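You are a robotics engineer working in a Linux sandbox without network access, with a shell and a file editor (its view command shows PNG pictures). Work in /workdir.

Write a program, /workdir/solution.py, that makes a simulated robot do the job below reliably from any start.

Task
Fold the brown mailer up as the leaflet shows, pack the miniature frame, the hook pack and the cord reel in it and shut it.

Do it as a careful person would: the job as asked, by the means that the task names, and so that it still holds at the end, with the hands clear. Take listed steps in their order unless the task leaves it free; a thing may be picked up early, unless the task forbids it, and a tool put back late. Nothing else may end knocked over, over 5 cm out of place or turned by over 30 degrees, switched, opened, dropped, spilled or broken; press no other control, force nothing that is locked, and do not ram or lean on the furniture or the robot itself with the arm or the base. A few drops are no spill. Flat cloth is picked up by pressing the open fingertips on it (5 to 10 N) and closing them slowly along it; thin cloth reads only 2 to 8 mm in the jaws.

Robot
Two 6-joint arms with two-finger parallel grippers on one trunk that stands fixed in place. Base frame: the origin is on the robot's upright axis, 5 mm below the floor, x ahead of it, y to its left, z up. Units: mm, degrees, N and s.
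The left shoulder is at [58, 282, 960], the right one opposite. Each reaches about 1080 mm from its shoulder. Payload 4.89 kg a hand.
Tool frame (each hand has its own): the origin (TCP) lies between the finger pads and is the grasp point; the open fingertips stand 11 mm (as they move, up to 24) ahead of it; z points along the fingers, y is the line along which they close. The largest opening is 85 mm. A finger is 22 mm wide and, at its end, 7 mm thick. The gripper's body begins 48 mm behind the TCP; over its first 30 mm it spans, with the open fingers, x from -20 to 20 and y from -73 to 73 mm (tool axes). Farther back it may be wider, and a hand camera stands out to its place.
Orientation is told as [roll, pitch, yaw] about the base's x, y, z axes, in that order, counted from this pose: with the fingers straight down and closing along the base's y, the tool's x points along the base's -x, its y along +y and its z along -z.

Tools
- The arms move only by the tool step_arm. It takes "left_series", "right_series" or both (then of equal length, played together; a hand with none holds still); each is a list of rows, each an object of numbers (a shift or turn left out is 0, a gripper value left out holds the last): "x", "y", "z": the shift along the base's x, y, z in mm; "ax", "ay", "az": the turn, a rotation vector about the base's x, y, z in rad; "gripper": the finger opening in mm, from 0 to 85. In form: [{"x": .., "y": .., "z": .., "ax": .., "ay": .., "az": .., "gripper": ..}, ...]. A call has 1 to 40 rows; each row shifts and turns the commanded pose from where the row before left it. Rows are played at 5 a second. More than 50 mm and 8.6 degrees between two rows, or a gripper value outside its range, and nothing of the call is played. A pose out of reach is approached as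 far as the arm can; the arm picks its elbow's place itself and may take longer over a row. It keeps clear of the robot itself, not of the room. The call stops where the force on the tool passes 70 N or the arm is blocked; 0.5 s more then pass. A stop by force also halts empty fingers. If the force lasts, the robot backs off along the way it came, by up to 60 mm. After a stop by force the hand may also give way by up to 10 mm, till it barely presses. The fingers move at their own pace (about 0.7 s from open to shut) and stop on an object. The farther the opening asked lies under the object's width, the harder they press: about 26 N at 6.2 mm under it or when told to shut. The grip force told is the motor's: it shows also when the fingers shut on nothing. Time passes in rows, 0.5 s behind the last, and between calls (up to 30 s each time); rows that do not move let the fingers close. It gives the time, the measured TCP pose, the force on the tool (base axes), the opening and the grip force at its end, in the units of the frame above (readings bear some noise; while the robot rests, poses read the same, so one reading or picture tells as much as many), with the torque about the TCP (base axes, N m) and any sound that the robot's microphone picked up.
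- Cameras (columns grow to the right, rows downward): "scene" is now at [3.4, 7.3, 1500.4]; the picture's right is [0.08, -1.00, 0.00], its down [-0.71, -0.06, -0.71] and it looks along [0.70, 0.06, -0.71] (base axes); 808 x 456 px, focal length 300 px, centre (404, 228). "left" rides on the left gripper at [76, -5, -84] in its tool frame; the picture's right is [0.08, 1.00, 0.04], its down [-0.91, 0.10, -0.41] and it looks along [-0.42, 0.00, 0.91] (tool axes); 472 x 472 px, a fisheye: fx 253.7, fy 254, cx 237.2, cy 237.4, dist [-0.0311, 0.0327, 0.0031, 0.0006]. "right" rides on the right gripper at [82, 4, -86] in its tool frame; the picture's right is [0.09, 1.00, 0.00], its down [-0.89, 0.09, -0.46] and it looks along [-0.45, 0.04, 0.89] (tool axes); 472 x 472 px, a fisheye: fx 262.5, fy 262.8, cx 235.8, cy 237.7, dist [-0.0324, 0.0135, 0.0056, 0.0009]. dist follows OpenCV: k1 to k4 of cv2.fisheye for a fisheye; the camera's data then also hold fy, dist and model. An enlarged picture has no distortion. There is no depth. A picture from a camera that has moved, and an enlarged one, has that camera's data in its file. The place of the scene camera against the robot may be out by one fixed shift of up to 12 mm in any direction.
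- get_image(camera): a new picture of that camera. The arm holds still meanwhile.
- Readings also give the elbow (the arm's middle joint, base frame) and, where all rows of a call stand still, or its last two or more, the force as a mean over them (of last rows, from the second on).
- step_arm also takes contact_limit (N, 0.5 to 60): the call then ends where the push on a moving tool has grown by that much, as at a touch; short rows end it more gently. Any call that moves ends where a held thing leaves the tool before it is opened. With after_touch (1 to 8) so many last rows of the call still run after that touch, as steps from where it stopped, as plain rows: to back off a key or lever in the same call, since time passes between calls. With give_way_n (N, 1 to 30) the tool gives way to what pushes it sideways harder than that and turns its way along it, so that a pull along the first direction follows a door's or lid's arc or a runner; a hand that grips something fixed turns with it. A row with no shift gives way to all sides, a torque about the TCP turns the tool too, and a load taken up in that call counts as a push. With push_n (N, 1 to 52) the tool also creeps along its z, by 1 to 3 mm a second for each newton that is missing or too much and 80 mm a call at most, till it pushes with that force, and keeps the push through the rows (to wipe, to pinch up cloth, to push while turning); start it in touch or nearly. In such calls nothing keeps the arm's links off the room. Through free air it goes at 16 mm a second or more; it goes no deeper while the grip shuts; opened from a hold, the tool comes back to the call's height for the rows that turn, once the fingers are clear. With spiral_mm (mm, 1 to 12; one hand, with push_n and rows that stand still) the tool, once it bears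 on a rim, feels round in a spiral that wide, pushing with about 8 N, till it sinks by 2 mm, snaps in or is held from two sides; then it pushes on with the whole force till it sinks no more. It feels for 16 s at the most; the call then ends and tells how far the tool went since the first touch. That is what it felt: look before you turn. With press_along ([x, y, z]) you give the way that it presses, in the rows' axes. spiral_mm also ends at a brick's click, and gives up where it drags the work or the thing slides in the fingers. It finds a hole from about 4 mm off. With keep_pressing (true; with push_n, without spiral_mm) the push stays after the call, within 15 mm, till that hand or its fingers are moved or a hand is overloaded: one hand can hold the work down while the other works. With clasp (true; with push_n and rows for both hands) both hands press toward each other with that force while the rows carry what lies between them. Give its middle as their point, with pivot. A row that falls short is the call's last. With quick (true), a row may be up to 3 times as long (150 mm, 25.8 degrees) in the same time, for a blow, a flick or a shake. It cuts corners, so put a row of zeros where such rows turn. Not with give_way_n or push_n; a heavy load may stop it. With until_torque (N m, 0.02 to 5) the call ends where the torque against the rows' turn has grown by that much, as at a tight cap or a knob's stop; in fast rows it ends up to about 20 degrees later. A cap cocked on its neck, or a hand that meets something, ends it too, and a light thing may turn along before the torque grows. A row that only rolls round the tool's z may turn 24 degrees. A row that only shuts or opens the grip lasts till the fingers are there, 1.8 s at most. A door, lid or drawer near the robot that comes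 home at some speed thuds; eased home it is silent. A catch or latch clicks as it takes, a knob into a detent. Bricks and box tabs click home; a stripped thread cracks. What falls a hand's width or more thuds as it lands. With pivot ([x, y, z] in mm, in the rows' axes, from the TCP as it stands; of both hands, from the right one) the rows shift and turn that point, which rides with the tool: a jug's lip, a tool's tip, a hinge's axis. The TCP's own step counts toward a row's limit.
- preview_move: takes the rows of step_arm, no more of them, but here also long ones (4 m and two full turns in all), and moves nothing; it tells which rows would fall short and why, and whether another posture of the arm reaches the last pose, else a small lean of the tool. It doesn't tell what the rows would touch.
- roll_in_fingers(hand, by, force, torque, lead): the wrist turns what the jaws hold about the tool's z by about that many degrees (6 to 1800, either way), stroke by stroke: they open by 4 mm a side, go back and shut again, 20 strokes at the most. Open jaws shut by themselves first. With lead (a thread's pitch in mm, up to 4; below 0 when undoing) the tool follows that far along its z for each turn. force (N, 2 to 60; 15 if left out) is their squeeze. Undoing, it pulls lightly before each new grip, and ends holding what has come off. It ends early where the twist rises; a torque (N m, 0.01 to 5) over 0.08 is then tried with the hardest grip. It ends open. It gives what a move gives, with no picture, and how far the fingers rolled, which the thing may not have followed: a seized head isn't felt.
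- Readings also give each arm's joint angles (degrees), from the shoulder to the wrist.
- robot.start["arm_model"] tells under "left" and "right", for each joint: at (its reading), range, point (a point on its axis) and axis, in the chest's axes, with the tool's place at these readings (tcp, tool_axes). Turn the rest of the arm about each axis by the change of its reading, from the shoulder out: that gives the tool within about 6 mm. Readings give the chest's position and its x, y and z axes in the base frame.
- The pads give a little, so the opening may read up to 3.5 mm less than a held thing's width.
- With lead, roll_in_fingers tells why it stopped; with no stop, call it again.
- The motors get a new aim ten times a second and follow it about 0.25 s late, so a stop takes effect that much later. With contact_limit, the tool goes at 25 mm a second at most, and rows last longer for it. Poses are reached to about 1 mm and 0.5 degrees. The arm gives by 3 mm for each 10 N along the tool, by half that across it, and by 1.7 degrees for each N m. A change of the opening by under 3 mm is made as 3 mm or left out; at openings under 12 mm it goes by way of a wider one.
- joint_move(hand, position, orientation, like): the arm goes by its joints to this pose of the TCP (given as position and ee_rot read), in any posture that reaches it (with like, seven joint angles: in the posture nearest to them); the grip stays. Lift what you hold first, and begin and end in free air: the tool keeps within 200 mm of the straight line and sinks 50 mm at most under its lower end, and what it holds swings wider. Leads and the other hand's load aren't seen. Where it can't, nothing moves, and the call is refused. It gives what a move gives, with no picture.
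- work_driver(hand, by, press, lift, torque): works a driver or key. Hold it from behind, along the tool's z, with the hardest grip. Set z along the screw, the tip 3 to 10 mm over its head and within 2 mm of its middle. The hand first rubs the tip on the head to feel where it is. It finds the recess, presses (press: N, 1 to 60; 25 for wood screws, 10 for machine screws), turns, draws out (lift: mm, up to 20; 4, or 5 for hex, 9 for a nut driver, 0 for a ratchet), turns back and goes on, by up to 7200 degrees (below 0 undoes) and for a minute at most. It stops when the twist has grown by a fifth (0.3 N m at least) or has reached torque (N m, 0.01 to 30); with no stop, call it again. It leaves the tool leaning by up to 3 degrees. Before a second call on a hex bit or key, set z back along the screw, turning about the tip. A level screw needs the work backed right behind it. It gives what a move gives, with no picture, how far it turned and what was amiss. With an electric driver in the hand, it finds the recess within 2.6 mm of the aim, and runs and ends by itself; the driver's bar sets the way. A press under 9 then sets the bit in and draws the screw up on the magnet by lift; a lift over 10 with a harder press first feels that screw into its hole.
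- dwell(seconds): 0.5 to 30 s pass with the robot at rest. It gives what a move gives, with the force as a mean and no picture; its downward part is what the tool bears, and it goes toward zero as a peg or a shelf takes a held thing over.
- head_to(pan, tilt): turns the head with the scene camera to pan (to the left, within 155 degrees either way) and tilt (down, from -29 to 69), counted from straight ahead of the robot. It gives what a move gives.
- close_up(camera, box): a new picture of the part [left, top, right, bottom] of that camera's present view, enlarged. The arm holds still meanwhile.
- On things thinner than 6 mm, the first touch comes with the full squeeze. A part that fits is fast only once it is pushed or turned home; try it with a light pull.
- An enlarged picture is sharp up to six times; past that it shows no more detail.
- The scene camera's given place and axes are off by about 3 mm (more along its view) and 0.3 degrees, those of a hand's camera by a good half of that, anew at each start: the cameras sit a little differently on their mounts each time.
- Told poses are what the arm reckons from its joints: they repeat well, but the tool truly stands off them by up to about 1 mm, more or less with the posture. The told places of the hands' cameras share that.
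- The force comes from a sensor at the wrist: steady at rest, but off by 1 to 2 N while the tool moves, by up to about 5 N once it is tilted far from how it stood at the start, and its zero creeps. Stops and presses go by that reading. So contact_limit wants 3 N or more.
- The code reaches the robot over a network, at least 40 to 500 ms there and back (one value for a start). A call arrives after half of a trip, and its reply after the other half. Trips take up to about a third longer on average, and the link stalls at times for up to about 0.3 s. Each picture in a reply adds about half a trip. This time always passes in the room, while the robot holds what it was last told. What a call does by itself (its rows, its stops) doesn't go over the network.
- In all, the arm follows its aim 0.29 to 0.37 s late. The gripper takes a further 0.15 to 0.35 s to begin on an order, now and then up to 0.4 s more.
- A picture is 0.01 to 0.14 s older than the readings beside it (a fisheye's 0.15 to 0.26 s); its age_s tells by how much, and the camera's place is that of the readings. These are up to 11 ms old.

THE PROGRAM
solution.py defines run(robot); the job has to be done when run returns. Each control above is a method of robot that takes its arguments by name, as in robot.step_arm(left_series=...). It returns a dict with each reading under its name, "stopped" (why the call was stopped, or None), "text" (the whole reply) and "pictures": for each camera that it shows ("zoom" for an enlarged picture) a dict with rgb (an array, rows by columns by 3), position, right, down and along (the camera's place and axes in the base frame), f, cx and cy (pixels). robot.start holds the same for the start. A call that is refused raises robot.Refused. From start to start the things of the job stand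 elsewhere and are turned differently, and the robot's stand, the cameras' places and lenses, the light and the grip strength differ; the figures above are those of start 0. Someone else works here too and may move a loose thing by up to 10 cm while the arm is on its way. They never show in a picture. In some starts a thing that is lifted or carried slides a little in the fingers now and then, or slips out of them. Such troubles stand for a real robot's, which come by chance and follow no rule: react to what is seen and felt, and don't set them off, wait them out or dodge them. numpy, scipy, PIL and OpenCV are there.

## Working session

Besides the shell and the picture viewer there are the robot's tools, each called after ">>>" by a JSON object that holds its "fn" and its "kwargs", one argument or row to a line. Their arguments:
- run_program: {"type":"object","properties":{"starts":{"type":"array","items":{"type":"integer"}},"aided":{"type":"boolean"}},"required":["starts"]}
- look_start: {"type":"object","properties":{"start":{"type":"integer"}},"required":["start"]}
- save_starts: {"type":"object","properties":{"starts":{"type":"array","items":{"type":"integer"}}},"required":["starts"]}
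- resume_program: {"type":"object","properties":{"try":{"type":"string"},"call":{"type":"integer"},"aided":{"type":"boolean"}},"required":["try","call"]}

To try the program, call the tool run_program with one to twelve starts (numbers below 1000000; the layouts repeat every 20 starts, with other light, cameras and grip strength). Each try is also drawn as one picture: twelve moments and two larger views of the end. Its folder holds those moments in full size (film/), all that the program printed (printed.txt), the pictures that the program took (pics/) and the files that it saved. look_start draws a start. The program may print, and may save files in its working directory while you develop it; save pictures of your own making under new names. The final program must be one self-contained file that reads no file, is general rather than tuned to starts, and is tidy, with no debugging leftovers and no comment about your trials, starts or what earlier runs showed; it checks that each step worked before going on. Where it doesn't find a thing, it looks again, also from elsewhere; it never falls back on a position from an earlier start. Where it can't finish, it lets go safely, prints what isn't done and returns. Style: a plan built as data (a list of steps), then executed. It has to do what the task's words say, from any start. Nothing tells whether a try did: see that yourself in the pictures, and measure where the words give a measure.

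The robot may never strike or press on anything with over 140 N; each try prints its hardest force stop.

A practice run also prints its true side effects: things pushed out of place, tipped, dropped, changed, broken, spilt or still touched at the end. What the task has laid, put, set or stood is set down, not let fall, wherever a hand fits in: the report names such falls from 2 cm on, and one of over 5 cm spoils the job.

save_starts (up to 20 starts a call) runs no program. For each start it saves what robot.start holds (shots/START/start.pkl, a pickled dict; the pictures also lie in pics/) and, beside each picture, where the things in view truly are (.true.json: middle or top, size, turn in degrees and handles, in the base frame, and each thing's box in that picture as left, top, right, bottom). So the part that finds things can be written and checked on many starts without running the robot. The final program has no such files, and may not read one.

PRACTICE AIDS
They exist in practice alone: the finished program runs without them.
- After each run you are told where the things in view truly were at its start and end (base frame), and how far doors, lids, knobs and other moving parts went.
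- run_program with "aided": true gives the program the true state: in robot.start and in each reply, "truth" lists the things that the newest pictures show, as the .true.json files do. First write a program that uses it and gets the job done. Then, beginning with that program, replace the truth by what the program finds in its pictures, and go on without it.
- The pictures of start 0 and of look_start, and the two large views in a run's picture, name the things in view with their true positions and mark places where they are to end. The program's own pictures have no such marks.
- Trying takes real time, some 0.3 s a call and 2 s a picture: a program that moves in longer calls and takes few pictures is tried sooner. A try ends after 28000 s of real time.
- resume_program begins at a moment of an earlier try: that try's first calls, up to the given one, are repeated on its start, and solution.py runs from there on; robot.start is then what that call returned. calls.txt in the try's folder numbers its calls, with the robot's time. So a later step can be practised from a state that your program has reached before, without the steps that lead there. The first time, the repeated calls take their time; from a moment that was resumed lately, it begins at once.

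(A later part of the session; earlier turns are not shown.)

```bash
cd /workdir && cat src/d_folds.py
```

```text
def chain(lengths, angles, offset=CARD / 2):
    """The end of hinged panels that lie toward -y of a crease along x, offset toward their outside."""
    point, slope = vec(0, 0, CARD / 2), 0.0
    for length, angle in zip(lengths, angles):
        slope += angle
        point += length * vec(0, -cos(slope), sin(slope))
    return point - offset * vec(0, sin(slope), cos(slope))


class Scoop:
    """Poses that bring a corner of the outer finger's pad to a flap, in the frame of its crease."""

    def __init__(self, crease, camera):
        self.crease, self.camera = crease, camera

    def __call__(self, point, roll, lean, yaw=0.0, grip=OPEN, corner=-11.0):
        turn = spin("x", lean) @ spin("y", roll) @ spin("z", yaw)
        return self.crease.pose(point - turn @ vec(corner, -grip / 2, 0), turn @ tool_axes(self.camera), grip)


def shifted(pose, shift):
    return pose._replace(tip=pose.tip + shift)


def raised(pose, height):
    return shifted(pose, vec(0, 0, height))


def backed(pose, distance):
    return shifted(pose, -distance * pose.axes[:, 2])


def along_arc(frame, distance, turn):
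    return frame.moved((distance * sin(turn / 2), -distance * cos(turn / 2), 0), turn)


def pushers(frames, stances, gap=0.0, height=0.0):
    """Both hands' poses behind the blank; a stance is a point on its rear edges and the hand's inward lean."""
    return {hand: [frame.side(side).pose((x, y + 11 + gap, height + 8 * abs(sin(lean))), tool_axes(270, lean, 180)) for frame in frames]
            for hand, side, ((x, y), lean) in zip(HANDS, (-1, 1), stances)}


OTHER = {"left": "right", "right": "left"}
HOME = dict(x=0.0, y=0.0, z=0.0, yaw=0.0)

# How a hand keeps the mailer still.
Hold = namedtuple("Hold", "way hand arguments", defaults=((),))
# What the other hand does meanwhile, and the crease angles that this leaves. Afterwards its camera, in the rest pose
# that "look" gives, must not show the angles of a miss, and the measured creases must have their least angles.
Step = namedtuple("Step", "goal hold hand action arguments leaves miss least look", defaults=({}, {}, {}, ()))


class Folder:
    """The moves that hold and fold the mailer, laid out in its own frame."""

    def __init__(self, rig):
        self.rig, self.held = rig, None
        self.mailer = dict(HOME)

    def own(self, hand):
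        """The mailer's frame, mirrored so that +x is the side of this hand."""
        return standing(self.mailer).side(1 if hand == "right" else -1)

    def go(self, hand, path, **options):
        stopped = self.rig.move({hand: path}, **options)
        if stopped and ("contact_limit" not in options or "left the tool" in stopped or "reach" in stopped):
            raise Trouble(stopped)
        return stopped

    def rest_pose(self, hand, camera=255, lean=10, height=175):
        return self.own(hand).pose((165, 20 * sin(camera) - 20, height), tool_axes(camera, lean, 0), self.rig.aim[hand].grip)

    def feel(self, hand, direction, force, distance):
        """Goes on in small steps till that force opposes the hand, friction from below aside; returns the force."""
        unloaded = self.rig.force(hand)
        for _ in np.arange(0, distance, 1.2):
            self.go(hand, shifted(self.rig.aim[hand], 1.2 * direction), settle=3)
            load = self.rig.force(hand) - unloaded
            if -load @ direction - max(load[2], 0) * (direction[2] >= 0) > force:
                return -load @ direction
        raise Trouble("nothing was felt where the card should be")

    def expect(self, condition, complaint):
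        if not condition:
            raise Trouble(complaint)

    def expect_width(self, hand, least, most):
        width = self.rig.width(hand)
        self.expect(least <= width <= most, f"the {hand} jaws read {width:.0f} mm, not {least:.0f} to {most:.0f}")

    def press(self, hand, force, path=None, settle=7, **options):
        self.go(hand, path or self.rig.aim[hand], settle=settle, push_n=force, press_along=[0, 0, -1], **options)

    def perform(self, step):
        getattr(self, step.action)(step.hand, *step.arguments)
        self.go(step.hand, self.rest_pose(step.hand, *step.look))
        self.mailer.update(step.leaves)

    def change_hold(self, hold):
        """Lets go of another hold and takes this one; tells whether it is new."""
        if hold == self.held:
            return False
        if self.held:
            self.release(self.held)
        self.held = hold
        if hold:
            getattr(self, hold.way)(hold.hand, *hold.arguments)
        return True

    def release(self, hold):
        self.held = None
        self.press(hold.hand, 2)
        if hold.way.startswith("pinch"):
            clear = raised(self.rig.aim[hold.hand], 2.5)
            self.go(hold.hand, [clear, clear._replace(grip=40)], settle=3)
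        self.lift_off(hold.hand)
        self.go(hold.hand, self.rest_pose(hold.hand))

    def lift_off(self, hand, height=100):
        self.go(hand, raised(self.rig.aim[hand], height), step=25)
        self.rig.aim[hand] = self.rig.pose(hand, self.rig.aim[hand].grip)

    def recheck(self, leeway=20):
        """Makes sure that the mailer is where it is thought to be; this needs cameras."""

    def hover(self, hand, pose):
        """Goes to a pose from which the mailer is about to be taken."""
        self.go(hand, pose)
        self.recheck()

    def go_both(self, paths, **options):
        stopped = self.rig.move(paths, **options)
        self.expect(not stopped, stopped)

    def shove(self, distance, turn, stances):
        """Pushes the flat blank forward along an arc, with a fingertip on each side."""
        start = standing(self.mailer)
        end = along_arc(start, distance, turn)
        self.go_both(pushers([start], stances, 4, 100))
        self.go_both(pushers([start], stances, 4, 25))
        self.recheck()
        start = standing(self.mailer)
        self.go_both(pushers([start], stances, 4, 5), contact_limit=8)
        self.go_both(pushers([start], stances, 4, 0), settle=2)
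        self.go_both(pushers([along_arc(start, share * distance, share * turn) for share in np.linspace(0, 1, 6)], stances), step=5, settle=2)
        self.go_both(pushers([end], stances, 6, 0))
        self.mailer.update(place_of(end))
        self.go_both(pushers([end], stances, 6, 100))
        self.go_both({hand: self.rest_pose(hand) for hand in HANDS})
        self.recheck(10)

    def press_floor(self, hand, tip, axes):
        self.hover(hand, raised(self.own(hand).pose(tip, axes), 100))
        self.go(hand, self.own(hand).pose(tip, axes))
        self.press(hand, 12, settle=4)
        self.press(hand, 35, keep_pressing=True)

    def press_floor_front(self, hand):
        self.press_floor(hand, (0, -25, 9), tool_axes(0, 32, 270))

    def press_floor_side(self, hand):
        self.press_floor(hand, (30, 8, 9), tool_axes(270, 20, 0))

    def handle(self, hand, tilt=0.0):
        pivot = self.own(hand).moved((HALF_X, 0, 0))
        pivot = Frame(pivot.origin, pivot.axes @ spin("y", tilt))
        return pivot.pose((39 - HALF_X, -HALF_Y, 8), tool_axes(0, 18, 0))

    def pinch_front(self, hand, place):
        self.hover(hand, raised(self.handle(hand), 100)._replace(grip=54))
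        self.go(hand, self.handle(hand)._replace(grip=54))
        self.go(hand, self.handle(hand), settle=4)
        self.expect_width(hand, 1.5, 6)
        self.mailer.update(place, front=90)
        self.go(hand, self.handle(hand), step=10, turn=4)
        self.press(hand, 30, keep_pressing=True)

    def lid_slope(self):
        """How far the lid leans toward the front from upright."""
        return self.mailer["back"] + self.mailer.get("lid", -20) - 90

    def lid_crease(self, hand):
        """The lid's crease, with the upright lid at 90 degrees and +x toward this hand's side."""
        return self.own(hand).moved((0, HALF_Y, WALL), 180).side(-1)

    def on_tuck(self, hand, lid, tuck, depth, across=0.0, lean=0.0, grip=0.0):
        point = chain((LID, TUCK - depth), (90 + lid, tuck), 0) + (across, 0, 0)
        return self.lid_crease(hand).pose(point, spin("x", -lid - tuck) @ tool_axes(0, lean, 0), grip)

    def astride_tuck(self, hand, depth, across):
        """Comes down over the tuck's edge and shuts the fingers that deep on the card."""
        lid = self.lid_slope()
        self.go(hand, [raised(self.rest_pose(hand), 80), self.on_tuck(hand, lid, -lid, -35, across, 15, OPEN),
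                       self.on_tuck(hand, lid, 10, 30, across, 15, OPEN)])
        self.go(hand, [self.on_tuck(hand, lid, 0, reach, across, 15, 14) for reach in (30, 30, 30, 30, depth)], step=12)
        self.go(hand, self.on_tuck(hand, lid, 0, depth, across, 15), settle=3)
        self.expect_width(hand, 1.5, 6)

    def pinch_lid(self, hand):
        self.hover(hand, self.rest_pose(hand))
        self.astride_tuck(hand, 62, -20)
        self.press(hand, 8, keep_pressing=True)

    def press_side(self, hand):
        pose = vec(86, 0, WALL + CARD + 4) + 20 * vec(cos(38), 0, -sin(38)), tool_axes(270, 38, 0), 40
        self.hover(hand, backed(self.own(hand).pose(*pose), 80))
        self.go(hand, self.own(hand).pose(*pose))
        self.press(hand, 25, keep_pressing=True)

    def lift_tuck(self, hand, crease):
        """Presses a pad against the tuck's edge and rolls it up; returns the scoop for the edge as felt."""
        length = WALL + LID + TUCK
        above = Scoop(crease, 0)(vec(0, -length - 6, 4), 0, 3, -5)
        self.go(hand, [raised(above, 90), above], settle=3)
        bearing = self.feel(hand, vec(0, 0, -1), 1.5, 10)
        self.go(hand, shifted(self.rig.aim[hand], crease.axes @ vec(0, 2, bearing / 2.5)), settle=3)
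        push = self.feel(hand, crease.axes[:, 1], 2.5, 14)
        scoop = Scoop(Frame(crease.point((0, -6 - (push - 3.5) / 2, 4)) + self.rig.aim[hand].tip - above.tip, crease.axes), 0)
        stages = [(3.4, 0, 6, 3, -5), (6.7, 0, 16, 6, -4), (10, 0.8, 25, 10, -2), (16, 1.2, 25, 15, 0), (25, 2, 25, 20, 0)]
        self.go(hand, [scoop(chain([length + give], [np.degrees(np.arcsin(lift / length))]), *turn)
                       for lift, give, *turn in stages], turn=4)
        return scoop

    def raise_back(self, hand):
        rig = self.rig
        crease = self.own(hand).side(-1).moved((0, HALF_Y, 0), 180)
        scoop = self.lift_tuck(hand, crease)
        self.go(hand, [scoop(chain((WALL, LID, TUCK + 2), (min(10, 0.7 * lid), lid, 4)), 25, min(40, 20 + lid / 2))
                       for lid in (10, 20, 30, 40, 50)], step=15)
        self.go(hand, [scoop(chain((WALL, LID, TUCK - depth), (10, 50, 2)), roll, 40, grip=grip)
                       for roll, depth, grip in ((12, 10, OPEN), (0, 20, OPEN), (0, 20, 60), (0, 20, 35), (0, 20, 15), (0, 20, 0))],
                step=8, settle=4)
        self.expect_width(hand, 1.5, 6)
        outward = rig.aim[hand].tip - crease.point((0, 0, CARD / 2))
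        self.feel(hand, outward / np.linalg.norm(outward), 5, 18)
        _, y, z = crease.local(rig.aim[hand].tip)
        slope = np.degrees(np.arctan2(z - CARD / 2, -y))

        def carried(angle):
            return crease.pose(chain([np.hypot(y, z - CARD / 2) + 2], [angle], 0) + (11, 0, 0),
                               spin("x", 90 - min(angle, 98)) @ tool_axes(0))
        self.go(hand, [carried(angle) for angle in np.linspace(slope, 112, 8)], step=15, settle=18, holding=True)
        self.go(hand, [carried(angle) for angle in (98, 85)], step=20)
        free = carried(85)._replace(grip=50)
        self.go(hand, [free, free, free, backed(free, 70)], step=20)
        self.go(hand, self.beside_lid(hand))

    def beside_lid(self, hand):
        return self.own(hand).pose((170, 40, 250), tool_axes(340))

    def set_back(self, hand):
        """Pushes the lid on from behind, then bends the back wall far over, so that it springs back to upright."""
        crease = self.own(hand).side(-1).moved((0, HALF_Y, 0), 180)

        def behind(angle, radius, lean=30):
            return crease.pose(chain([radius], [angle], CARD / 2 + 8 * min(1, abs(150 - angle) / 50)), spin("x", lean) @ tool_axes(0))
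        start = min(self.mailer["back"] + 0.75 * self.mailer.get("lid", 0) - 16, 55)
        self.go(hand, [self.beside_lid(hand), raised(behind(start, 225, 10), 60), behind(start, 225, 15), behind(start, 190, 22)])
        self.go(hand, [behind(angle, 190) for angle in (60, 72, 85, 100)] + [behind(100, 42)], step=15)
        self.go(hand, [behind(angle, 42) for angle in np.linspace(112, 170, 6)], step=5, settle=25)
        self.go(hand, [behind(120, 42), behind(90, 42, 35), behind(75, 42, 35), behind(70, 120, 25), behind(70, 260, 10)], step=25)
        self.go(hand, self.beside_lid(hand))

    def raise_front(self, hand, camera):
        scoop = Scoop(self.own(hand).moved((26, -HALF_Y, 0)), camera)

        def on_edge(angle, radius):
            return backed(scoop(chain([radius], [angle]), 0, 27, grip=60, corner=0), -14)

        def on_face(angle, offset=CARD / 2):
            return scoop(chain([38], [angle], offset), 0, 30, grip=60, corner=0)
        self.go(hand, [raised(on_edge(0, WALL + 15), 100), on_edge(0, WALL + 15)])
        self.go(hand, [on_edge(angle, WALL - 2) for angle in (0, 15, 30, 45, 60)], step=6)
        self.go(hand, [on_face(angle) for angle in np.linspace(75, 142, 5)], step=6, settle=20)
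        self.go(hand, [on_face(110), on_face(85), on_face(70, 8), backed(on_face(70, 8), 70)], step=20)

    def fold_ear(self, hand, end):
        side = self.own(hand)
        hinge = Frame(side.point((EAR_X, HALF_Y * end, 0)), side.axes @ np.diag([1.0, -end, 1.0]))
        axes = tool_axes(270, 40, 12) if end < 0 else tool_axes(90, 42, 30)

        def beside(angle, radius, height):
            normal = vec(sin(angle), -cos(angle), 0)
            offset = 11 * abs(normal @ axes[:, 0]) + 9 * abs(normal @ axes[:, 1]) + CARD / 2
            return hinge.pose(vec(radius * cos(angle), radius * sin(angle), height) + offset * normal, axes)
        halfway = self.rest_pose(hand, 300 + 40 * end)
        self.go(hand, [halfway, hinge.pose((80, 50, 85), axes), hinge.pose((80, -55, 70), axes), hinge.pose((38, -55, 30), axes)])
        stages = [(-25, 48, 28), (0, 48, 28), (20, 47, 24), (40, 45, 19), (60, 43, 14), (80, 42, 11), (100, 42, 11), (120, 42, 11), (140, 42, 11), (165, 42, 11)]
        self.go(hand, [beside(*stage) for stage in stages], step=8, settle=25)
        self.go(hand, [beside(145, 40, 11), beside(125, 37, 11), beside(100, 35, 11), raised(beside(95, 35, 11), 70)], step=15)
        self.go(hand, halfway)

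    def square_back(self, hand):
        side = self.own(hand)
        axes = tool_axes(270, 40, 0)
        self.go(hand, [side.pose(tip, axes) for tip in ((160, 0, 105), (160, 120, 105), (112, 120, 105))])
        self.go(hand, [side.pose(tip, axes) for tip in ((112, 70, 105), (112, 95, 105), (160, 95, 105))], step=10)

    def raise_side(self, hand):
        holder = OTHER[hand]
        scoop = Scoop(self.own(hand).moved((HALF_X, 11, 0), 90).side(-1), 0)
        length = WALL + WALL_TOP + INNER
        outside, under = (scoop(vec(0, -reach, 12), 0, 45) for reach in (length + 20, length - 14))
        self.go(hand, [raised(outside, 90), outside])
        self.press(holder, 2)
        self.go(holder, raised(self.handle(holder, 7), 2), turn=2)
        self.go(hand, under)
        self.go(holder, raised(self.handle(holder), -1), turn=2)
        self.press(holder, 30, keep_pressing=True)
        self.go(hand, [scoop(chain([length - 12], [angle], CARD / 2 + 10 * max(0, 1 - angle / 35)), 0, 45)
                       for angle in (15, 25, 35, 45, 55)], step=15)
        self.go(hand, [scoop(chain([radius], [angle]), 0, 42)
                       for angle, radius in ((72, 90), (85, 70), (90, 44), (93, 44))], step=12, settle=20)
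        self.go(hand, [scoop(chain([radius], [angle]), 0, 42) for angle, radius in ((85, 70), (70, 100), (60, 125), (60, 140))], step=20)

    def roll_side(self, hand):
        crease = self.own(hand).moved((HALF_X, 0, 0), 90).side(-1)

        def inner_pad(outer, top, inner, radius, lean, grip, offset=CARD / 2):
            point = chain((WALL, WALL_TOP, radius), (outer, top, inner), offset)
            return crease.pose(point - spin("x", lean) @ vec(0, grip / 2, 0), spin("x", lean) @ tool_axes(0), grip)
        start = inner_pad(42, 5, 0, 40, 40, 0, 12)
        self.go(hand, [raised(start, 70), start])
        stages = [(70, 8, 5, 40, 40, 0, 9), (85, 20, 10, 38, 30, 0, 9), (88, 40, 15, 36, 20, 50, 7), (88, 65, 20, 34, 15, 58, 3),
                  (90, 80, 30, 34, 10, 52), (90, 85, 40, 34, 6, 43), (90, 90, 52, 36, -3, 36)]
        self.go(hand, [inner_pad(*stage) for stage in stages for _ in range(3)], step=8)
        self.seat_tabs(hand)

    def seat_tabs(self, hand):
        """Squeezes the double wall and rocks the jaws, which lifts the tabs over the floor and lets them into their slots."""
        side = self.own(hand)

        def astride(lean, gap, grip=0, depth=32):
            rim = vec(HALF_X + CARD / 2, 0, WALL + CARD)
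            return side.pose(rim + spin("y", -lean) @ vec(-gap / 2, 0, -depth), tool_axes(270, lean, 180), grip)
        clicks = self.rig.clicks
        self.go(hand, astride(11, 36, 36), step=4, turn=3)
        for lean in (11, 7, 3, 0):
            self.go(hand, astride(lean, 13 + 0.8 * lean), step=3, turn=2, settle=3)
            if self.rig.width(hand) < 10.5 + 32 * sin(lean):
                break
        for lean in (14, 18, 22):
            self.go(hand, astride(lean, 9 + 0.62 * lean, depth=32 + lean / 4), step=3, turn=3, settle=2)
        self.go(hand, [astride(22, 24, 38)] * 3 + [astride(0, 10, 38)])
        top = side.pose((EAR_X - 2, 0, WALL + CARD + 4), tool_axes(270))
        self.go(hand, [raised(top, 8)._replace(grip=38), raised(top, 8)], settle=2)
        self.go(hand, top)
        self.press(hand, 25, settle=12)
        self.lift_off(hand)
        self.expect(self.rig.clicks > clicks, "the tabs did not click home")

    def fold_wing(self, hand):
        crease = self.lid_crease(hand)
        lid = Frame(crease.point((WING_X, 0, CARD / 2)), crease.axes @ spin("x", -self.lid_slope()))
        axes = spin("x", -10) @ tool_axes(90, 45, 25)

        def beside(angle, gap=0.0):
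            normal = vec(sin(angle), -cos(angle), 0)
            offset = 11 * abs(normal @ axes[:, 0]) + 9 * abs(normal @ axes[:, 1]) + CARD / 2 + gap
            return lid.pose(vec(36 * cos(angle), 36 * sin(angle), 66) + offset * normal, axes)
        self.go(hand, [self.rest_pose(hand, 320), lid.pose((90, 40, 80), axes), lid.pose((85, -28, 70), axes), beside(0, 14)])
        self.go(hand, [beside(angle) for angle in np.linspace(0, 167, 9)], step=8, settle=25)
        self.go(hand, [beside(140), beside(110), beside(80), beside(70, 40)], step=15)
        self.go(hand, self.rest_pose(hand, 320))

    def fold_tuck(self, hand):
        self.astride_tuck(hand, 41, 15)

        def bent(share):
            return self.on_tuck(hand, self.lid_slope() * (1 - share) - 60 * share, 112 * share, 41, 15, 15)
        self.go(hand, [bent(share) for share in np.linspace(0.1, 1, 10)], step=10, settle=22, holding=True)
        self.go(hand, [bent(share) for share in (0.85, 0.7, 0.55)], step=15)
        free = self.rig.aim[hand]._replace(grip=50)
        self.go(hand, [free, free, free, backed(free, 70), raised(backed(free, 70), 30)], step=20)

    def shut_lid(self, hand):
        crease = self.lid_crease(hand)

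        def on_lid(lid, lean, grip=0.0, offset=CARD / 2):
            turn = spin("x", lean)
            return crease.pose(chain([LID - 25], [90 + lid], offset) + turn @ vec(0, grip / 2, 0), turn @ tool_axes(0), grip)

        def astride(lid, tuck):
            _, y, z = chain((LID, 20), (90 + lid, tuck)) - chain([LID - 25], [90 + lid], 4)
            return on_lid(lid, np.degrees(np.arctan2(z, y)), np.hypot(y, z), 4)
        start = shifted(on_lid(-55, 15, 0, 14), -45 * crease.axes[:, 1])
        self.go(hand, [self.beside_lid(hand), raised(start, 140), start])
        self.go(hand, [on_lid(-25, 40, 0, 10), on_lid(0, 40, 0, 9)], step=12)
        self.go(hand, [on_lid(lid, 38, 0, CARD / 2 + 8 * abs(sin(52 - lid))) for lid in (15, 30, 45, 58)], step=8)
        self.go(hand, [on_lid(58, 38, grip, 3) for grip in (14, 14, 28, 28, 42, 42)])
        for lid, tuck in ((58, 60), (58, 85), (58, 102), (58, 118), (66, 118), (75, 116)):
            self.go(hand, astride(lid, tuck), step=6, turn=4, settle=2)
        for lid, lean, grip in ((76, 10, 40), (80, 0, 50), (85, 0, 50), (90, 0, 50), (92, 0, 50)):
            self.go(hand, on_lid(lid, -lean, grip), step=5, settle=2)
        self.go(hand, raised(self.rig.aim[hand], 70))
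```

```bash
cd /workdir && cat src/e_reach.py src/f_plan.py
```

```text
def off_line(points, start, end):
    along = end - start
    share = np.clip(((points - start) * along).sum(-1) / (along * along).sum(-1), 0, 1)
    return np.linalg.norm(points - start - share[:, None] * along, axis=-1)


class Arm:
    """An arm in its elbow-up posture, to judge poses before they are tried."""
    UPPER, FORE, OFFSET, HAND = 425.0, 392.0, 134.0, 242.0

    def __init__(self, start, hand):
        self.base = vec(*start["chest position"]) + start["arm_model"][hand]["point"][0]
        self.side = np.sign(self.base[1])

    def heading(self, wrists):
        x, y, _ = (wrists - self.base).T
        return np.degrees(np.arctan2(y, x) + self.side * np.arcsin(self.OFFSET / np.maximum(np.hypot(x, y), self.OFFSET)))

    def bearing(self, pose):
        """The camera's bearing, counted so that it does not jump within the wrist's range."""
        heading = self.heading(tcp_of(pose) - self.HAND * pose.axes[:, 2])
        return heading + (np.degrees(np.arctan2(pose.axes[1, 0], pose.axes[0, 0])) - heading) % 360

    def turning(self, start, goal):
        """Poses up to the goal that turn the wrist the way round in which it meets no end stop."""
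        first, last = self.bearing(start), self.bearing(goal)
        return [Pose(start.tip + share * (goal.tip - start.tip), tool_axes(first + share * (last - first)), goal.grip)
                for share in (0.25, 0.5, 0.75) if abs(last - first) > 120] + [goal]

    def room(self, tcp, axes):
        """The least margins to the arm's limits in mm, and balls (place, radius) that hold the arm and, last, the hand."""
        x, y, z = axes.transpose(2, 0, 1)
        up, wrist = vec(0, 0, 1), tcp - self.HAND * z
        heading = self.heading(wrist)
        ahead = np.c_[cos(heading), sin(heading), 0 * heading]
        inward = self.side * np.cross(ahead, up)
        link = self.side * np.cross(inward, z)
        bend = np.linalg.norm(link, axis=1).clip(1e-6, 1)
        link /= bend[:, None]
        knuckle = wrist - 100 * link
        end = knuckle - 127 * inward
        out, high = ((end - self.base) * ahead).sum(1), end[:, 2] - self.base[2]
        span = np.hypot(out, high)
        rise = np.arctan2(high, out) + np.arccos(np.clip((self.UPPER ** 2 + span ** 2 - self.FORE ** 2) / (2 * self.UPPER * span), -1, 1))
        shoulder = self.base + 138 * inward
        elbow = shoulder + self.UPPER * (np.cos(rise)[:, None] * ahead + np.sin(rise)[:, None] * up)
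        balls = [(shoulder + share * (elbow - shoulder), 62) for share in (0.4, 0.6, 0.8, 1)]
        balls += [(end + share * (elbow - 131 * inward - end), 48) for share in (0.8, 0.6, 0.4, 0.2, 0)]
        balls += [((end + knuckle) / 2, 45), (knuckle, 48), (wrist, 48), (tcp - 170 * z, 45)]
        balls += [(tcp - 100 * z, 45), (tcp - 100 * z + 84 * x, 28), (tcp - 85 * z - 38 * x, 20)]
        balls += [(tcp - 45 * z + side * y, 20) for side in (-50, 50)]
        balls = np.stack([np.c_[place, np.full(len(tcp), radius)] for place, radius in balls], 1)
        bench = np.hypot(np.maximum(balls[..., 0] - 170, 0), np.maximum(balls[..., 2] - 797, 0)) - balls[..., 3]
        margins = (self.UPPER + self.FORE - 7 - span, span - 125, bench - 15,
                   3 * (172 - np.degrees(np.arccos(np.clip(-(x * link).sum(1), -1, 1)))), 3 * (np.degrees(np.arcsin(bend)) - 15),
                   off_line(knuckle - 10 * link, shoulder, elbow) - 130,
                   off_line(knuckle - 10 * link, shoulder + 20 * inward, shoulder - 100 * inward) - 140,
                   off_line(end, self.base + 20 * up, self.base - 150 * up) - 145)
        return [margin.min() for margin in margins], balls


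def between(start, goal):
    """Poses along a straight move, close enough together to judge it by."""
    turn = Rotation.from_matrix(goal.axes @ start.axes.T).as_rotvec()
    count = 1 + int(max(np.linalg.norm(goal.tip - start.tip) / 50, np.linalg.norm(turn) / 0.25))
    return [Pose(start.tip + share * (goal.tip - start.tip), cv2.Rodrigues(share * turn)[0] @ start.axes, goal.grip)
            for share in np.arange(1, count + 1) / count]


def track(poses):
    return np.array([tcp_of(pose) for pose in poses]), np.array([pose.axes for pose in poses])


def risk(margins):
    """Grows quickly as any of the margins, in mm, shrinks to nothing."""
    return np.exp(-np.maximum(margins, -300) / 15).sum()


class Rehearsal(Folder):
    """Goes through moves in the mailer's own frame without the robot, noting where both hands get to."""

    def __init__(self, steps):
        super().__init__(None)
        self.rig, self.moments, self.clicks = self, [], 0
        self.aim = {hand: Pose(None, None, OPEN) for hand in HANDS}
        self.aim = {hand: self.rest_pose(hand) for hand in HANDS}
        for step in steps:
            self.change_hold(step.hold)
            self.perform(step)
        self.tracks = {hand: track([moment[hand] for moment in self.moments]) for hand in HANDS}

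    def placed(self, frame):
        return {hand: (frame.point(tcp), frame.axes @ axes) for hand, (tcp, axes) in self.tracks.items()}

    def move(self, paths, **options):
        for hand, path in paths.items():
            for goal in [path] if isinstance(path, Pose) else path:
                self.moments += [{**self.aim, hand: pose} for pose in between(self.aim[hand], goal)]
                self.aim[hand] = goal

    def pose(self, hand, grip):
        return self.aim[hand]

    def width(self, hand):
        return OPEN

    def feel(self, hand, direction, force, distance):
        return force

    def expect(self, condition, complaint):
        pass


def filled(faces, rings):
    """Points all over the faces."""
    return np.vstack([face.mean(0) + share * (face - face.mean(0)) for face in faces for share in np.linspace(0, 1, rings)])


class Desk:
    """The table top, the big things that stand on it and the two arms."""
    CELL, BORDER, CELLS = 10.0, vec(400, 400, 0), (150, 115, 75)
    HAND_BALLS = 5

    def __init__(self, arms, corner, obstacles):
        self.arms, self.corner = arms, corner
        free = np.ones(self.CELLS, bool)
        free[self.cells(filled(obstacles, 30))] = False
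        self.gaps = self.CELL * distance_transform_edt(free)

    def cells(self, points):
        cells = ((self.corner.local(points) + self.BORDER) / self.CELL).round().astype(int)
        return tuple(np.moveaxis(cells.clip(0, np.subtract(self.CELLS, 1)), -1, 0))

    def gap(self, points):
        return self.gaps[self.cells(points)]

    def inside(self, points):
        """How far the points all lie within the table's edges."""
        return self.corner.local(points)[..., :2].min()

    def margins(self, tracks, mailer=None):
        """The margins that both hands' tracks leave to the arms' limits, each other, the room and a tree of points."""
        margins, arms = [], []
        for hand in HANDS:
            limits, balls = self.arms[hand].room(*tracks[hand])
            margins += limits + [(self.gap(balls[..., :3]) - balls[..., 3]).min() - 10]
            if mailer:
                gaps = mailer.query(balls[..., :3], distance_upper_bound=200)[0] - balls[..., 3]
                margins.append(2.5 * gaps.min())
            arms.append(balls[:, :-self.HAND_BALLS])
        left, right = arms[0][:, :, None], arms[1][:, None]
        return margins + [(np.linalg.norm((left - right)[..., :3], axis=-1) - (left + right)[..., 3]).min()]


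SHUT = 83.0
SURVEY = Step("survey the table and plan the work", None, None, "survey", ())


def back_steps(hand):
    hold = Hold("press_floor_front", OTHER[hand])
    return [Step("lift the back wall", hold, hand, "raise_back", (), {"back": 55, "lid": 12}, least={"back": 30}),
            Step("set the back wall upright", hold, hand, "set_back", (),
                 {"back": 88, "lid": -18, "left back ear": -37, "right back ear": -37}, least={"back": 74})]


def front_steps(hand, camera):
    hold = Hold("press_floor_side", OTHER[hand])
    return [Step("fold the front wall up", hold, hand, "raise_front", (camera,), {"front": 78}, {"front": 15})]


def ear_steps(hand, place):
    hold = Hold("pinch_front", OTHER[hand], (place,))
    return [Step(f"fold the {ear} in", hold, hand, "fold_ear", (end,), {ear: 94}, {ear: miss}, look=look)
            for ear, end, miss, look in ((f"{hand} front ear", -1, 0, (380,)), (f"{hand} back ear", 1, -37, ()))]


def side_steps(hand, place):
    hold = Hold("pinch_front", OTHER[hand], (place,))
    walls = [f"{hand} {wall}" for wall in ("outer", "top", "inner")]
    return [Step(f"fold the {hand} outer wall up", hold, hand, "raise_side", (), {walls[0]: 50}, {walls[0]: 0}),
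            Step(f"lock the {hand} inner wall", hold, hand, "roll_side", (), dict.fromkeys(walls + ["back"], 90), dict.fromkeys(walls, 52))]


def tray_steps(hand, place):
    square = Step("square the back wall", Hold("pinch_front", OTHER[hand], (place,)), hand, "square_back", (), {"back": 90}, least={"back": 80})
    return ear_steps(OTHER[hand], place) + ear_steps(hand, place) + [square] + side_steps(hand, place) + side_steps(OTHER[hand], place)


def packing_steps():
    return [Step(f"pack the {name}", None, None, "pack", (name,)) for name in ITEMS]


def lid_steps(hand):
    hold = Hold("press_side", OTHER[hand])
    wings = [Step(f"fold the {side} wing in", Hold("pinch_lid", OTHER[side]), side, "fold_wing", (),
                  {f"{side} wing": 95}, {f"{side} wing": 0}) for side in (hand, OTHER[hand])]
    return wings + [Step("fold the tuck in", hold, hand, "fold_tuck", (), {"tuck": 62, "lid": -31}, {"tuck": 0}),
                    Step("shut the lid", hold, hand, "shut_lid", (), {"lid": 90, "tuck": 90}, {"lid": 30, "tuck": 55}, {"lid": SHUT}, (270, 38, 65))]


class Planner:
    """Chooses the places for the mailer and the working hands that leave the moves the most room."""

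    def __init__(self, desk, items):
        self.desk = desk
        self.items = cKDTree(np.vstack([np.empty((0, 3))] + [filled(item_shape(*item), 4) for item in items.items()]))

    def cost(self, tracks):
        fingers = np.vstack([tcp + axes @ (0, side, 12) for tcp, axes in tracks.values() for side in (-42, 0, 42)])
        return risk(self.desk.margins(tracks)) + risk([self.items.query(fingers, distance_upper_bound=80)[0].min() - 15]) / 4

    def best_way(self, rehearsals, frame):
        return min((self.cost(rehearsal.placed(frame)), way) for way, rehearsal in rehearsals.items())

    def brushing(self, frames, outline):
        """The risk that the card pushes something as it slides through these frames."""
        points = np.vstack([frame.point(outline) for frame in frames])
        return risk([3 * self.desk.gap(points).min()]) / 2 + risk([self.items.query(points, distance_upper_bound=80)[0].min()]) / 4

    def stances(self, frames):
        def cost(stances):
            poses = [pushers(frames, stances, 4, height) for height in (0, 100)]
            tips = [pose.tip for hand in HANDS for pose in poses[0][hand]]
            return (risk(self.desk.margins({hand: track(poses[0][hand] + poses[1][hand]) for hand in HANDS}))
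                    + risk(4 * (self.items.query(tips)[0] - 14)) + sum(abs(lean) + abs(x - 172) + y for (x, y), lean in stances) / 400)
        return min(product(product(((153, 54), (172, 54), (192, 54), (102, 209)), (0, 12, 24)), repeat=2), key=cost)

    def walls(self, start):
        """The steps for the two walls, and their place: the front wall is lifted from below, so it has to jut over the table's edge."""
        rehearsals = ({hand: Rehearsal(back_steps(hand)) for hand in HANDS},
                      {way: Rehearsal(front_steps(*way)) for way in product(HANDS, (180, 360))})
        outline, options = np.vstack(mailer_shape(HOME))[::3], []
        for distance, turn in product(range(0, 240, 10), range(-40, 41, 5)):
            frames = [along_arc(start, share * distance, share * turn) for share in (0.35, 0.7, 1)]
            jut = -self.desk.corner.local(frames[-1].point([(side, -HALF_Y - WALL, 0) for side in (-37, 37)]))[:, 1].max()
            if distance >= 3.4 * abs(turn) and jut > 22 and (self.desk.inside(frames[-1].origin) > 45 or not distance):
                (back, back_hand), (front, front_way) = (self.best_way(rehearsal, frames[-1]) for rehearsal in rehearsals)
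                options.append((back + front + self.brushing(frames, outline) + distance / 1500, distance, turn, back_hand, front_way))
        if not options:
            raise Trouble("the mailer cannot be slid to the table's edge")
        _, distance, turn, back_hand, front_way = min(options)
        place = along_arc(start, distance, turn)
        slide = Step("slide the mailer to the table's edge", None, None, "shove", (distance, turn, self.stances([start, place])))
        return [slide] * (distance > 0) + back_steps(back_hand) + front_steps(*front_way), place

    def box(self, start):
        """The steps that follow, at the best place near this one."""
        corner = self.desk.corner
        rehearsals = {hand: Rehearsal(tray_steps("left", HOME) + lid_steps(hand)) for hand in HANDS}
        outline, options = np.vstack(mailer_shape({**HOME, "front": 90, "back": 90}))[::3], []
        for along, deep, turn in product(range(-170, 81, 28), range(85, 190, 22), range(-50, 41, 10)):
            frame = corner.moved((corner.local(start.origin)[0] + along, deep, 0), turn)
            if self.desk.inside(frame.point(PANELS[0].outline)) > 20:
                shift, swing = start.local(frame.origin), (place_of(frame)["yaw"] - place_of(start)["yaw"] + 180) % 360 - 180
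                detour = (self.brushing([start.moved(share * shift, share * swing) for share in (0.35, 0.7, 1)], outline)
                          + max(0, 210 - corner.local(frame.origin)[0]) / 400 + np.linalg.norm(shift) / 1500 + abs(swing) / 1000)
                cost, hand = self.best_way(rehearsals, frame)
                options.append((cost + detour, hand, place_of(frame)))
        _, hand, place = min(options, key=lambda option: option[0])
        return tray_steps("left", place) + packing_steps() + lid_steps(hand) + [Step("leave the box shut", None, None, "stand_back", ())]


def make_plan(desk, mailer, items, done):
    """The list of the steps that are still to do, for a mailer that lies at this place."""
    planner = Planner(desk, items)
    steps, place = ([], standing(mailer)) if mailer.get("front") else planner.walls(standing(mailer))
    return [step for step in steps + planner.box(place) if step.goal not in done or step.action == "shove"]
```

```bash
cd /workdir && cat src/g_job.py
```

```text
TRIES = 3
DESK_HEIGHT = 745.0
LOOK_BACK, SQUEEZE = 90.0, 9.0
COST = itemgetter(0)
NO_SHIFT = np.inf, None, None, None
POSE_STEPS = dict(x=4, y=4, yaw=2)

# How an item is taken: the hand, the camera's bearing from the item's length, the lean toward the camera,
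# and the lane: low past the open lid's left (-1) or right (1), or over it (0).
Grasp = namedtuple("Grasp", "hand turn lean lane")


def grip_on(name, item, turn, lean):
    """The pose that grips an item across its width or, at a turn of 90 degrees, its length."""
    span = item["length" if turn % 180 and not ITEMS[name].round else "width"]
    return standing(item).pose((0, 0, 4 + 10 * abs(sin(lean))), tool_axes(turn, lean, turn), span - SQUEEZE)


class Job(Folder):
    """Looks, packs, and carries the steps out with their checks."""

    def __init__(self, rig):
        super().__init__(rig)
        self.arms = {hand: Arm(rig.robot.start, hand) for hand in HANDS}
        self.errors = {camera: (0,) * 6 for camera in ("scene", *HANDS)}
        self.tints, self.items, self.slots, self.desk = {}, {}, {}, None

    def views(self, *cameras):
        """New views, taken once the arms have come to rest."""
        self.rig.call("dwell", seconds=0.5)
        return [self.seen_by(camera, self.rig.call("get_image", camera=camera)["pictures"][camera]) for camera in cameras]

    def seen_by(self, camera, picture):
        if camera not in self.tints:
            self.tints[camera] = table_tint(np.asarray(picture["rgb"]))
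        return View(picture, self.tints[camera], self.errors[camera])

    def close_view(self, overview):
        """The scene camera's enlarged picture of the table round the mailer."""
        corners = overview.pixels(standing(self.mailer).point([(400 * cos(angle), 130 + 330 * sin(angle), 0) for angle in range(0, 360, 30)]))
        box = np.clip([corners.min(0), corners.max(0)], 0, overview.rgb.shape[1::-1]).astype(int).ravel().tolist()
        return self.seen_by("scene", self.rig.call("close_up", camera="scene", box=box)["pictures"]["zoom"])

    def park_pose(self, hand):
        arm = self.arms[hand]
        return Pose(arm.base + (320, -40 * arm.side, 110), tool_axes(180), self.rig.aim[hand].grip)

    def gather(self, *working):
        """Brings the working hands to the mailer and the others out of the way."""
        self.go_both({hand: self.rest_pose(hand) if hand in working else self.park_pose(hand) for hand in HANDS})

    def overviews(self):
        """The scene camera's view as it is, then with the head turned other ways."""
        yield from self.views("scene")
        for pan, tilt in ((0, 55), (-30, 50), (30, 50), (0, 45)):
            self.rig.call("head_to", pan=pan, tilt=tilt)
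            yield from self.views("scene")

    def look_down(self, camera):
        """Both hands' views of the blank, with their cameras at that bearing."""
        middle = standing(self.mailer).point((0, 0, 190))
        self.go_both({hand: Pose(middle + (0, side, 0), tool_axes(camera), OPEN) for hand, side in zip(HANDS, (130, -130))})
        return self.views(*HANDS)

    def feel_table(self):
        above = self.own("left").pose((10, 0, CARD + 9), tool_axes(290))
        self.go_both({"left": raised(above, 100), "right": self.rest_pose("right")})
        self.go("left", above)
        self.press("left", 5, settle=10)
        self.mailer["z"] = self.rig.aim["left"].tip[2] - CARD
        self.lift_off("left")

    def survey(self):
        """Finds the blank, the table's height and edges, the cameras' errors, the items and what else stands by."""
        self.gather()
        for overview in self.overviews():
            self.mailer, match = find_blank(overview, DESK_HEIGHT)
            if match > 0.8:
                break
        else:
            raise Trouble("the flat mailer is nowhere to be seen")
        close = self.close_view(overview)
        self.mailer, _ = fit_mailer(self.look_down(180), self.mailer, dict(x=16, y=16, z=8, yaw=4), 4)
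        self.feel_table()
        left, right = zip(*(self.look_down(camera) for camera in (110, 180, 250)))
        self.mailer, _ = fit_mailer(left + right, self.mailer, POSE_STEPS, 2)
        if fit_mailer([overview], self.mailer, {}, 0)[1] < 0.85:
            raise Trouble("the mailer has been moved")
        self.mailer, self.errors = fit_cameras(dict(left=[*left], right=[*right], scene=[overview, close]), self.mailer)
        corner = find_corner(overview, self.mailer)
        self.desk = Desk(self.arms, corner, find_obstacles(overview, corner))
        spotted = {name: self.spot(close, name, standing(self.mailer).point((0, 130, 0)), 420) for name in ITEMS}
        self.items = {name: item for name, item in spotted.items() if item}
        self.gather(*HANDS)

    def locate(self, guesses=()):
        """Fits the mailer's place, its back wall and its lid to new pictures from both hands, and returns these."""
        views = self.views(*HANDS)
        creases = dict(lid=8) if self.mailer.get("left inner") else dict(lid=8, back=8)
        moved = [dict(x=self.mailer["x"] + x, y=self.mailer["y"] + y) for x, y in product(range(-90, 91, 45), repeat=2)]
        self.mailer, _ = fit_mailer(views, self.mailer, dict(x=16, y=16, yaw=8, **creases), 3, [*guesses, *moved])
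        self.mailer = fit_edges(views, card_layers, mailer_shape, self.mailer, {**POSE_STEPS, **creases})
        return views

    def recheck(self, leeway=20, guesses=()):
        known = standing(self.mailer).point(PANELS[0].outline)
        views = self.locate(guesses)
        if np.linalg.norm(known - standing(self.mailer).point(PANELS[0].outline), axis=1).max() > leeway:
            raise Displaced("the mailer is not where it should be")
        return views

    def spot(self, view, name, centre, radius, coloured=True):
        """The item's state if it shows within that radius, else None. Glare may leave only its shape to go by."""
        marks = np.arange(-radius - 60, radius + 61, 2.5)
        item, likeness = spot_item(view, name, grid_on(Frame((*centre[:2], self.mailer["z"]), np.eye(3)), marks, marks), coloured)
        return fit_item(view, name, item, self.mailer, self.desk.corner) if likeness > 0.12 else None

    def seek(self, name):
        """Looks for an item with the scene camera, then from above with each hand."""
        centre = standing(self.mailer).point((0, 130, 0))
        self.gather()
        item = self.spot(self.close_view(*self.views("scene")), name, centre, 450)
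        for hand in () if item else HANDS:
            self.gather(hand)
            self.go(hand, self.own(hand).pose((150, 110, 270), tool_axes(290)))
            item = self.spot(*self.views(hand), name, centre, 450)
            self.gather(hand)
            if item:
                break
        if not item:
            raise Trouble(f"the {name} is nowhere to be seen")
        return item

    def packed(self, name):
        """Whether new pictures show the item in the box."""
        seen = [self.spot(view, name, standing(self.mailer).origin, 70) for view in self.locate()]
        return any((abs(standing(self.mailer).local(standing(item).origin)[:2]) < (70, 45)).all() for item in seen if item)

    def slot(self, name, item):
        """Where an item is set down: the frame in the middle, the others to its right, the farther off one behind."""
        if name == "miniature frame":
            return vec(-6, 4)
        if not self.slots:
            far = max(("hook pack", "cord reel"), key=lambda other: self.items.get(other, item)["x"])
            self.slots = {other: other == far for other in ITEMS}
        length = item["width" if ITEMS[name].round else "length"]
        return vec(45.5 - item["width"] / 2, 50 - length / 2 if self.slots[name] else length / 2 - 45)

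    def way_out(self, hand, pose):
        """Poses that lead an empty hand back along its fingers and, higher than the lid, to its rest."""
        clear, above = backed(pose, 150), raised(self.rest_pose(hand), 70)._replace(grip=pose.grip)
        high = raised(clear, above.tip[2] - clear.tip[2])
        return [clear, high] + self.arms[hand].turning(high, above) + [raised(above, -70)]

    def route(self, name, item, grasp):
        """The poses that carry an item from the grip on the table to the one in the box."""
        box, lean, side = standing(self.mailer), grasp.lean, grasp.lane
        grip, camera = grip_on(name, item, grasp.turn, lean), 270 if lean > 0 else 90
        (x, y, height), (across, deep) = box.local(grip.tip), self.slot(name, item)
        if side:
            away = [(x, y, 40), (side * max(side * x, 190), min(y, 210), 40), (side * 210, min(y, 0), 40)]
            home = [(side * 175, -15, 40), (side * 140, -10, 68)]
        else:
            away = [(x, y, 40), box.local(backed(grip, 150).tip), (*box.local(backed(grip, 150).tip)[:2], 245)]
            home = [(across, -25, 245)]
        away = [grip._replace(tip=box.point(vec(0, 0, height) + tip)) for tip in away]
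        home = [box.pose(vec(0, 0, height) + tip, tool_axes(camera, lean, camera), grip.grip)
                for tip in home + [(across, -8, 68), (across, deep, 48), (across, deep, CARD)]]
        return [grip] + away + self.arms[grasp.hand].turning(away[-1], home[0]) + home[1:]

    def danger(self, hand, poses, mailer):
        """The risk of one hand's move through the poses, near a tree of the mailer's points."""
        tracks = {hand: track([pose for leg in zip(poses, poses[1:]) for pose in between(*leg)]),
                  OTHER[hand]: track([self.park_pose(OTHER[hand])])}
        return risk(self.desk.margins(tracks, mailer))

    def surroundings(self, name):
        """Trees of the open lid's points, and of the whole mailer's together with the other items'."""
        mailer = filled(mailer_shape(self.mailer), 5)
        others = [face for other, state in self.items.items() if other != name for face in item_shape(other, state)]
        return cKDTree(mailer[mailer[:, 2] > self.mailer["z"] + 75]), cKDTree(np.vstack([mailer, *others]))

    def crowding(self, grip, others):
        """The risk that the open fingers meet something beside an item."""
        fingers = np.array([grip.tip + side * (grip.grip / 2 + 16) * grip.axes[:, 1] for side in (-1, 1)])
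        return risk([3 * min(others.query(fingers)[0].min(), self.desk.gap(fingers).min()) - 30])

    def choose_grasp(self, name, item):
        """The least risk that a route into the box runs, and its grasp."""
        mailer, others = self.surroundings(name)

        def cost(grasp):
            route = self.route(name, item, grasp)
            wall = self.slot(name, item)[1] + HALF_Y - (11 + 47 * abs(sin(grasp.lean))) / cos(grasp.lean)
            overhang = max(0, 20 - self.desk.inside([pose.tip for pose in route]))
            return (self.danger(grasp.hand, self.way_out(grasp.hand, route[0])[::-1] + route, mailer)
                    + self.crowding(route[0], others) + risk([8 * wall]) + abs(grasp.lean) / 200 + overhang / 200 + (0 if grasp.lane else 1))
        x, y, _ = standing(self.mailer).local(standing(item).origin)
        choices = product(HANDS, range(0, 360, 45 if ITEMS[name].round else 180), (8, 15, 22, 30, -12, -22, -32),
                          (-1, 0, 1) if y > 170 else (0, np.sign(x)))
        return min((cost(Grasp(*choice)), Grasp(*choice)) for choice in choices)

    def choose_shift(self, name, item):
        """The least risk of first setting an item nearer and taking it from there; the hand and its two poses."""
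        mailer, others = self.surroundings(name)
        grips, options = [], [NO_SHIFT]
        for hand, turn, lean in product(HANDS, range(0, 360, 45 if ITEMS[name].round else 90), (15, 32, -15, -30, -42, -54)):
            grip = grip_on(name, item, turn, lean)
            if grip.grip < 60:
                cost = self.danger(hand, self.way_out(hand, grip)[::-1] + [grip], mailer) + self.crowding(grip, others)
                grips.append((cost + abs(lean) / 300, hand, grip))
        for toward, distance, turn in product(range(90, 271, 30), (70, 140), (0,) if ITEMS[name].round else (0, -40, 40)):
            shift = distance * vec(cos(toward), sin(toward), 0)
            trail = standing(item).point((0, 0, 10)) + np.outer((0.4, 0.7, 1), shift)
            if min(others.query(trail)[0].min(), self.desk.gap(trail).min(), self.desk.inside(trail)) < item["length"] / 2 + 10:
                continue
            ways = []
            for cost, hand, first in sorted(grips, key=COST)[:3]:
                last = Pose(first.tip + shift, spin("z", turn) @ first.axes, first.grip)
                cost += self.danger(hand, [first, last] + self.way_out(hand, last), mailer) + self.crowding(last, others)
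                ways.append((cost, hand, first, last))
            cost, *way = min(ways, key=COST)
            if cost < min(6, *map(COST, options)):
                after, _ = self.choose_grasp(name, {**item, "x": trail[-1, 0], "y": trail[-1, 1], "yaw": item["yaw"] + turn})
                options.append((cost + min(after, 1 + after / 3), *way))
        return min(options, key=COST)

    def approach(self, name, hand, pose):
        """Brings a hand near its pose at an item and looks again; tells whether the item lies about as it was thought to."""
        known = self.items.pop(name)
        self.gather(hand)
        self.locate()
        pose = pose._replace(grip=OPEN)
        self.go(hand, self.way_out(hand, pose)[::-1] + [backed(pose, LOOK_BACK)])
        view, = self.views(hand)
        item = self.spot(view, name, pose.tip, 130) or self.spot(view, name, pose.tip, 25, coloured=False)
        self.expect(item, f"the {name} is not where it was seen")
        turn = 0 if ITEMS[name].round else (item["yaw"] - known["yaw"] + 90) % 180 - 90
        self.items[name] = {**item, "yaw": known["yaw"] + turn}
        unmoved = np.linalg.norm(standing(item).origin - standing(known).origin) < 20 and abs(turn) < 15
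        if not unmoved:
            self.go(hand, self.way_out(hand, pose))
        return unmoved

    def take(self, name, hand, grip):
        """Closes the jaws on an item; returns how wide it is."""
        span = grip.grip + SQUEEZE
        wide = grip._replace(grip=min(span + 18, OPEN))
        self.go(hand, backed(wide, 32))
        self.expect(not self.go(hand, wide, contact_limit=8), f"the fingers met something on their way round the {name}")
        self.go(hand, grip, settle=3)
        self.expect_width(hand, span - 7, span + 6)
        return self.rig.width(hand) + 1

    def set_nearer(self, name, hand, first, last):
        known = standing(self.items[name])
        if not self.approach(name, hand, first):
            return
        item = self.items.pop(name)
        first = standing(item).pose(known.local(first.tip), known.axes.T @ first.axes, first.grip)
        free = last._replace(grip=self.take(name, hand, first) + 14)
        self.go(hand, [raised(first, 5), raised(last, 5), last], step=12, holding=True)
        self.go(hand, [free] * 4 + self.way_out(hand, free))
        self.items[name] = {**item, **place_of(Frame(last.tip, last.axes @ first.axes.T @ standing(item).axes))}

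    def reach_for(self, name):
        """Brings a hand before an item and returns its grasp; an item that lies awkwardly is first set nearer."""
        for _ in range(6):
            cost, grasp = self.choose_grasp(name, self.items[name])
            shift_cost, *shift = self.choose_shift(name, self.items[name]) if cost > 0.9 else NO_SHIFT
            if shift_cost < cost:
                self.set_nearer(name, *shift)
            elif cost > 3:
                break
            elif self.approach(name, grasp.hand, self.route(name, self.items[name], grasp)[0]):
                return grasp
        raise Trouble(f"the {name} cannot be reached without knocking something")

    def pack(self, name):
        if name not in self.items:
            self.gather(*HANDS)
            if self.packed(name):
                return
            self.items[name] = self.seek(name)
        grasp = self.reach_for(name)
        hand, item = grasp.hand, self.items.pop(name)
        grip = self.route(name, item, grasp)[0]
        item["width"] = self.take(name, hand, grip)
        *way, down = (pose._replace(grip=grip.grip) for pose in self.route(name, item, grasp)[1:])
        self.go(hand, way[:-1], step=25, holding=True)
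        self.expect_width(hand, item["width"] - 4, item["width"] + 4)
        self.set_down(hand, way[-1], down)
        self.go(hand, raised(self.rig.aim[hand], 26), step=10)
        if name == "miniature frame":
            self.push_aside(hand, down, item["width"])
        self.go(hand, [raised(self.rig.aim[hand], 40), backed(down._replace(grip=self.rig.aim[hand].grip), 120)])
        self.go(hand, self.arms[hand].turning(self.rig.aim[hand], self.rest_pose(hand)))
        self.expect(self.packed(name), f"the {name} is not seen in the box")

    def set_down(self, hand, inside, down):
        """Lowers what is held till it bears on the floor, going round a wall that it meets, and lets go."""
        if self.go(hand, [inside, raised(down, 24)], step=10, holding=True, contact_limit=6):
            down = down._replace(tip=standing(self.mailer).point(standing(self.mailer).local(down.tip) * (1, 0, 1)))
            self.go(hand, [raised(self.rig.aim[hand], 10), raised(down, 68)], holding=True)
        self.go(hand, raised(down, -1), step=2, contact_limit=4)
        free = self.rig.aim[hand]._replace(grip=self.rig.width(hand) + 7)
        self.go(hand, shifted(free, 1.5 * standing(self.mailer).axes[:, 0]), settle=3)

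    def push_aside(self, hand, down, width):
        """Slides what was set down in the middle toward the left wall, where open jaws would not fit."""
        box = standing(self.mailer)
        beside = shifted(down._replace(grip=0), (width / 2 + 14) * box.axes[:, 0])
        pushed = shifted(beside, (width - 56.5 - box.local(beside.tip)[0]) * box.axes[:, 0])
        self.go(hand, raised(beside, 28), settle=3)
        self.go(hand, [beside, pushed, shifted(pushed, 6 * box.axes[:, 0])], step=6)

    def shows_done(self, step):
        """Whether new pictures show the step's folds."""
        self.go(step.hand, self.rest_pose(step.hand, *step.look))
        views = self.recheck(guesses=[{crease: angle} for crease in step.least for angle in range(-30, 91, 15)])
        return (all(self.mailer[crease] >= angle for crease, angle in step.least.items())
                and evidence(views, {**self.mailer, **{crease: step.leaves[crease] for crease in step.miss}}, {**self.mailer, **step.miss}) > -0.08)

    def stand_back(self):
        """Looks at the lid once nothing holds the box, and takes the hands out of the way."""
        self.locate([{"lid": angle} for angle in range(0, 91, 15)])
        self.expect(self.mailer["lid"] > SHUT, "the lid does not stay shut")
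        self.gather()

    def retreat(self, hand):
        """Takes a hand off whatever it touches; an item that it still holds is set down first."""
        self.rig.aim[hand] = pose = self.rig.pose(hand)
        if self.held and hand == self.held.hand:
            self.release(self.held)
        elif min(np.linalg.norm(pose.tip - idle.tip) for idle in (self.rest_pose(hand), self.park_pose(hand))) > 40:
            if not self.held and pose.grip > 20 and self.rig.state[hand + "_finger_force"] > 8:
                self.rig.move({hand: raised(pose, self.mailer["z"] + 3 - pose.tip[2])}, step=4, contact_limit=5)
            self.rig.move({hand: self.rig.aim[hand]._replace(grip=min(pose.grip + 14, OPEN))}, settle=3)
            self.go(hand, self.way_out(hand, backed(self.rig.aim[hand], -90)), step=25)

    def withdraw(self):
        """Takes both hands off the work, the holding one last."""
        for hand in sorted(HANDS, key=lambda hand: bool(self.held) and hand == self.held.hand):
            try:
                self.retreat(hand)
            except (Trouble, self.rig.robot.Refused) as trouble:
                print(f"Taking the {hand} hand off: {trouble}")

    def carry_out(self, step, again):
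        """Does one step and checks it. At another try, a fold that proves to be done is left alone."""
        if self.change_hold(step.hold) and step.hold:
            self.recheck()
        before = {crease: self.mailer.get(crease, 0) for crease in step.miss if not step.least}
        try:
            if not step.hand:
                getattr(self, step.action)(*step.arguments)
            elif not (again and step.least and self.shows_done(step)):
                self.perform(step)
                self.expect(self.shows_done(step), "the pictures do not show the fold")
        except Trouble:
            self.mailer.update(before)
            raise


def run(robot):
    job = Job(Rig(robot))
    plan, done, failures, outdated = [SURVEY], [], [], True
    while plan and failures.count(plan[0].goal) < TRIES:
        try:
            if outdated and done:
                plan, outdated = make_plan(job.desk, job.mailer, job.items, done), False
            job.carry_out(plan[0], plan[0].goal in failures)
            done.append(plan[0].goal)
            plan = plan if outdated else plan[1:]
        except (Trouble, robot.Refused) as trouble:
            print(f"Trying to {plan[0].goal}: {trouble}")
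            failures.append(plan[0].goal)
            outdated |= isinstance(trouble, Displaced)
            job.withdraw()
    if plan:
        print("The mailer is not finished. Not done: " + ", ".join(step.goal for step in plan) + ".")
```

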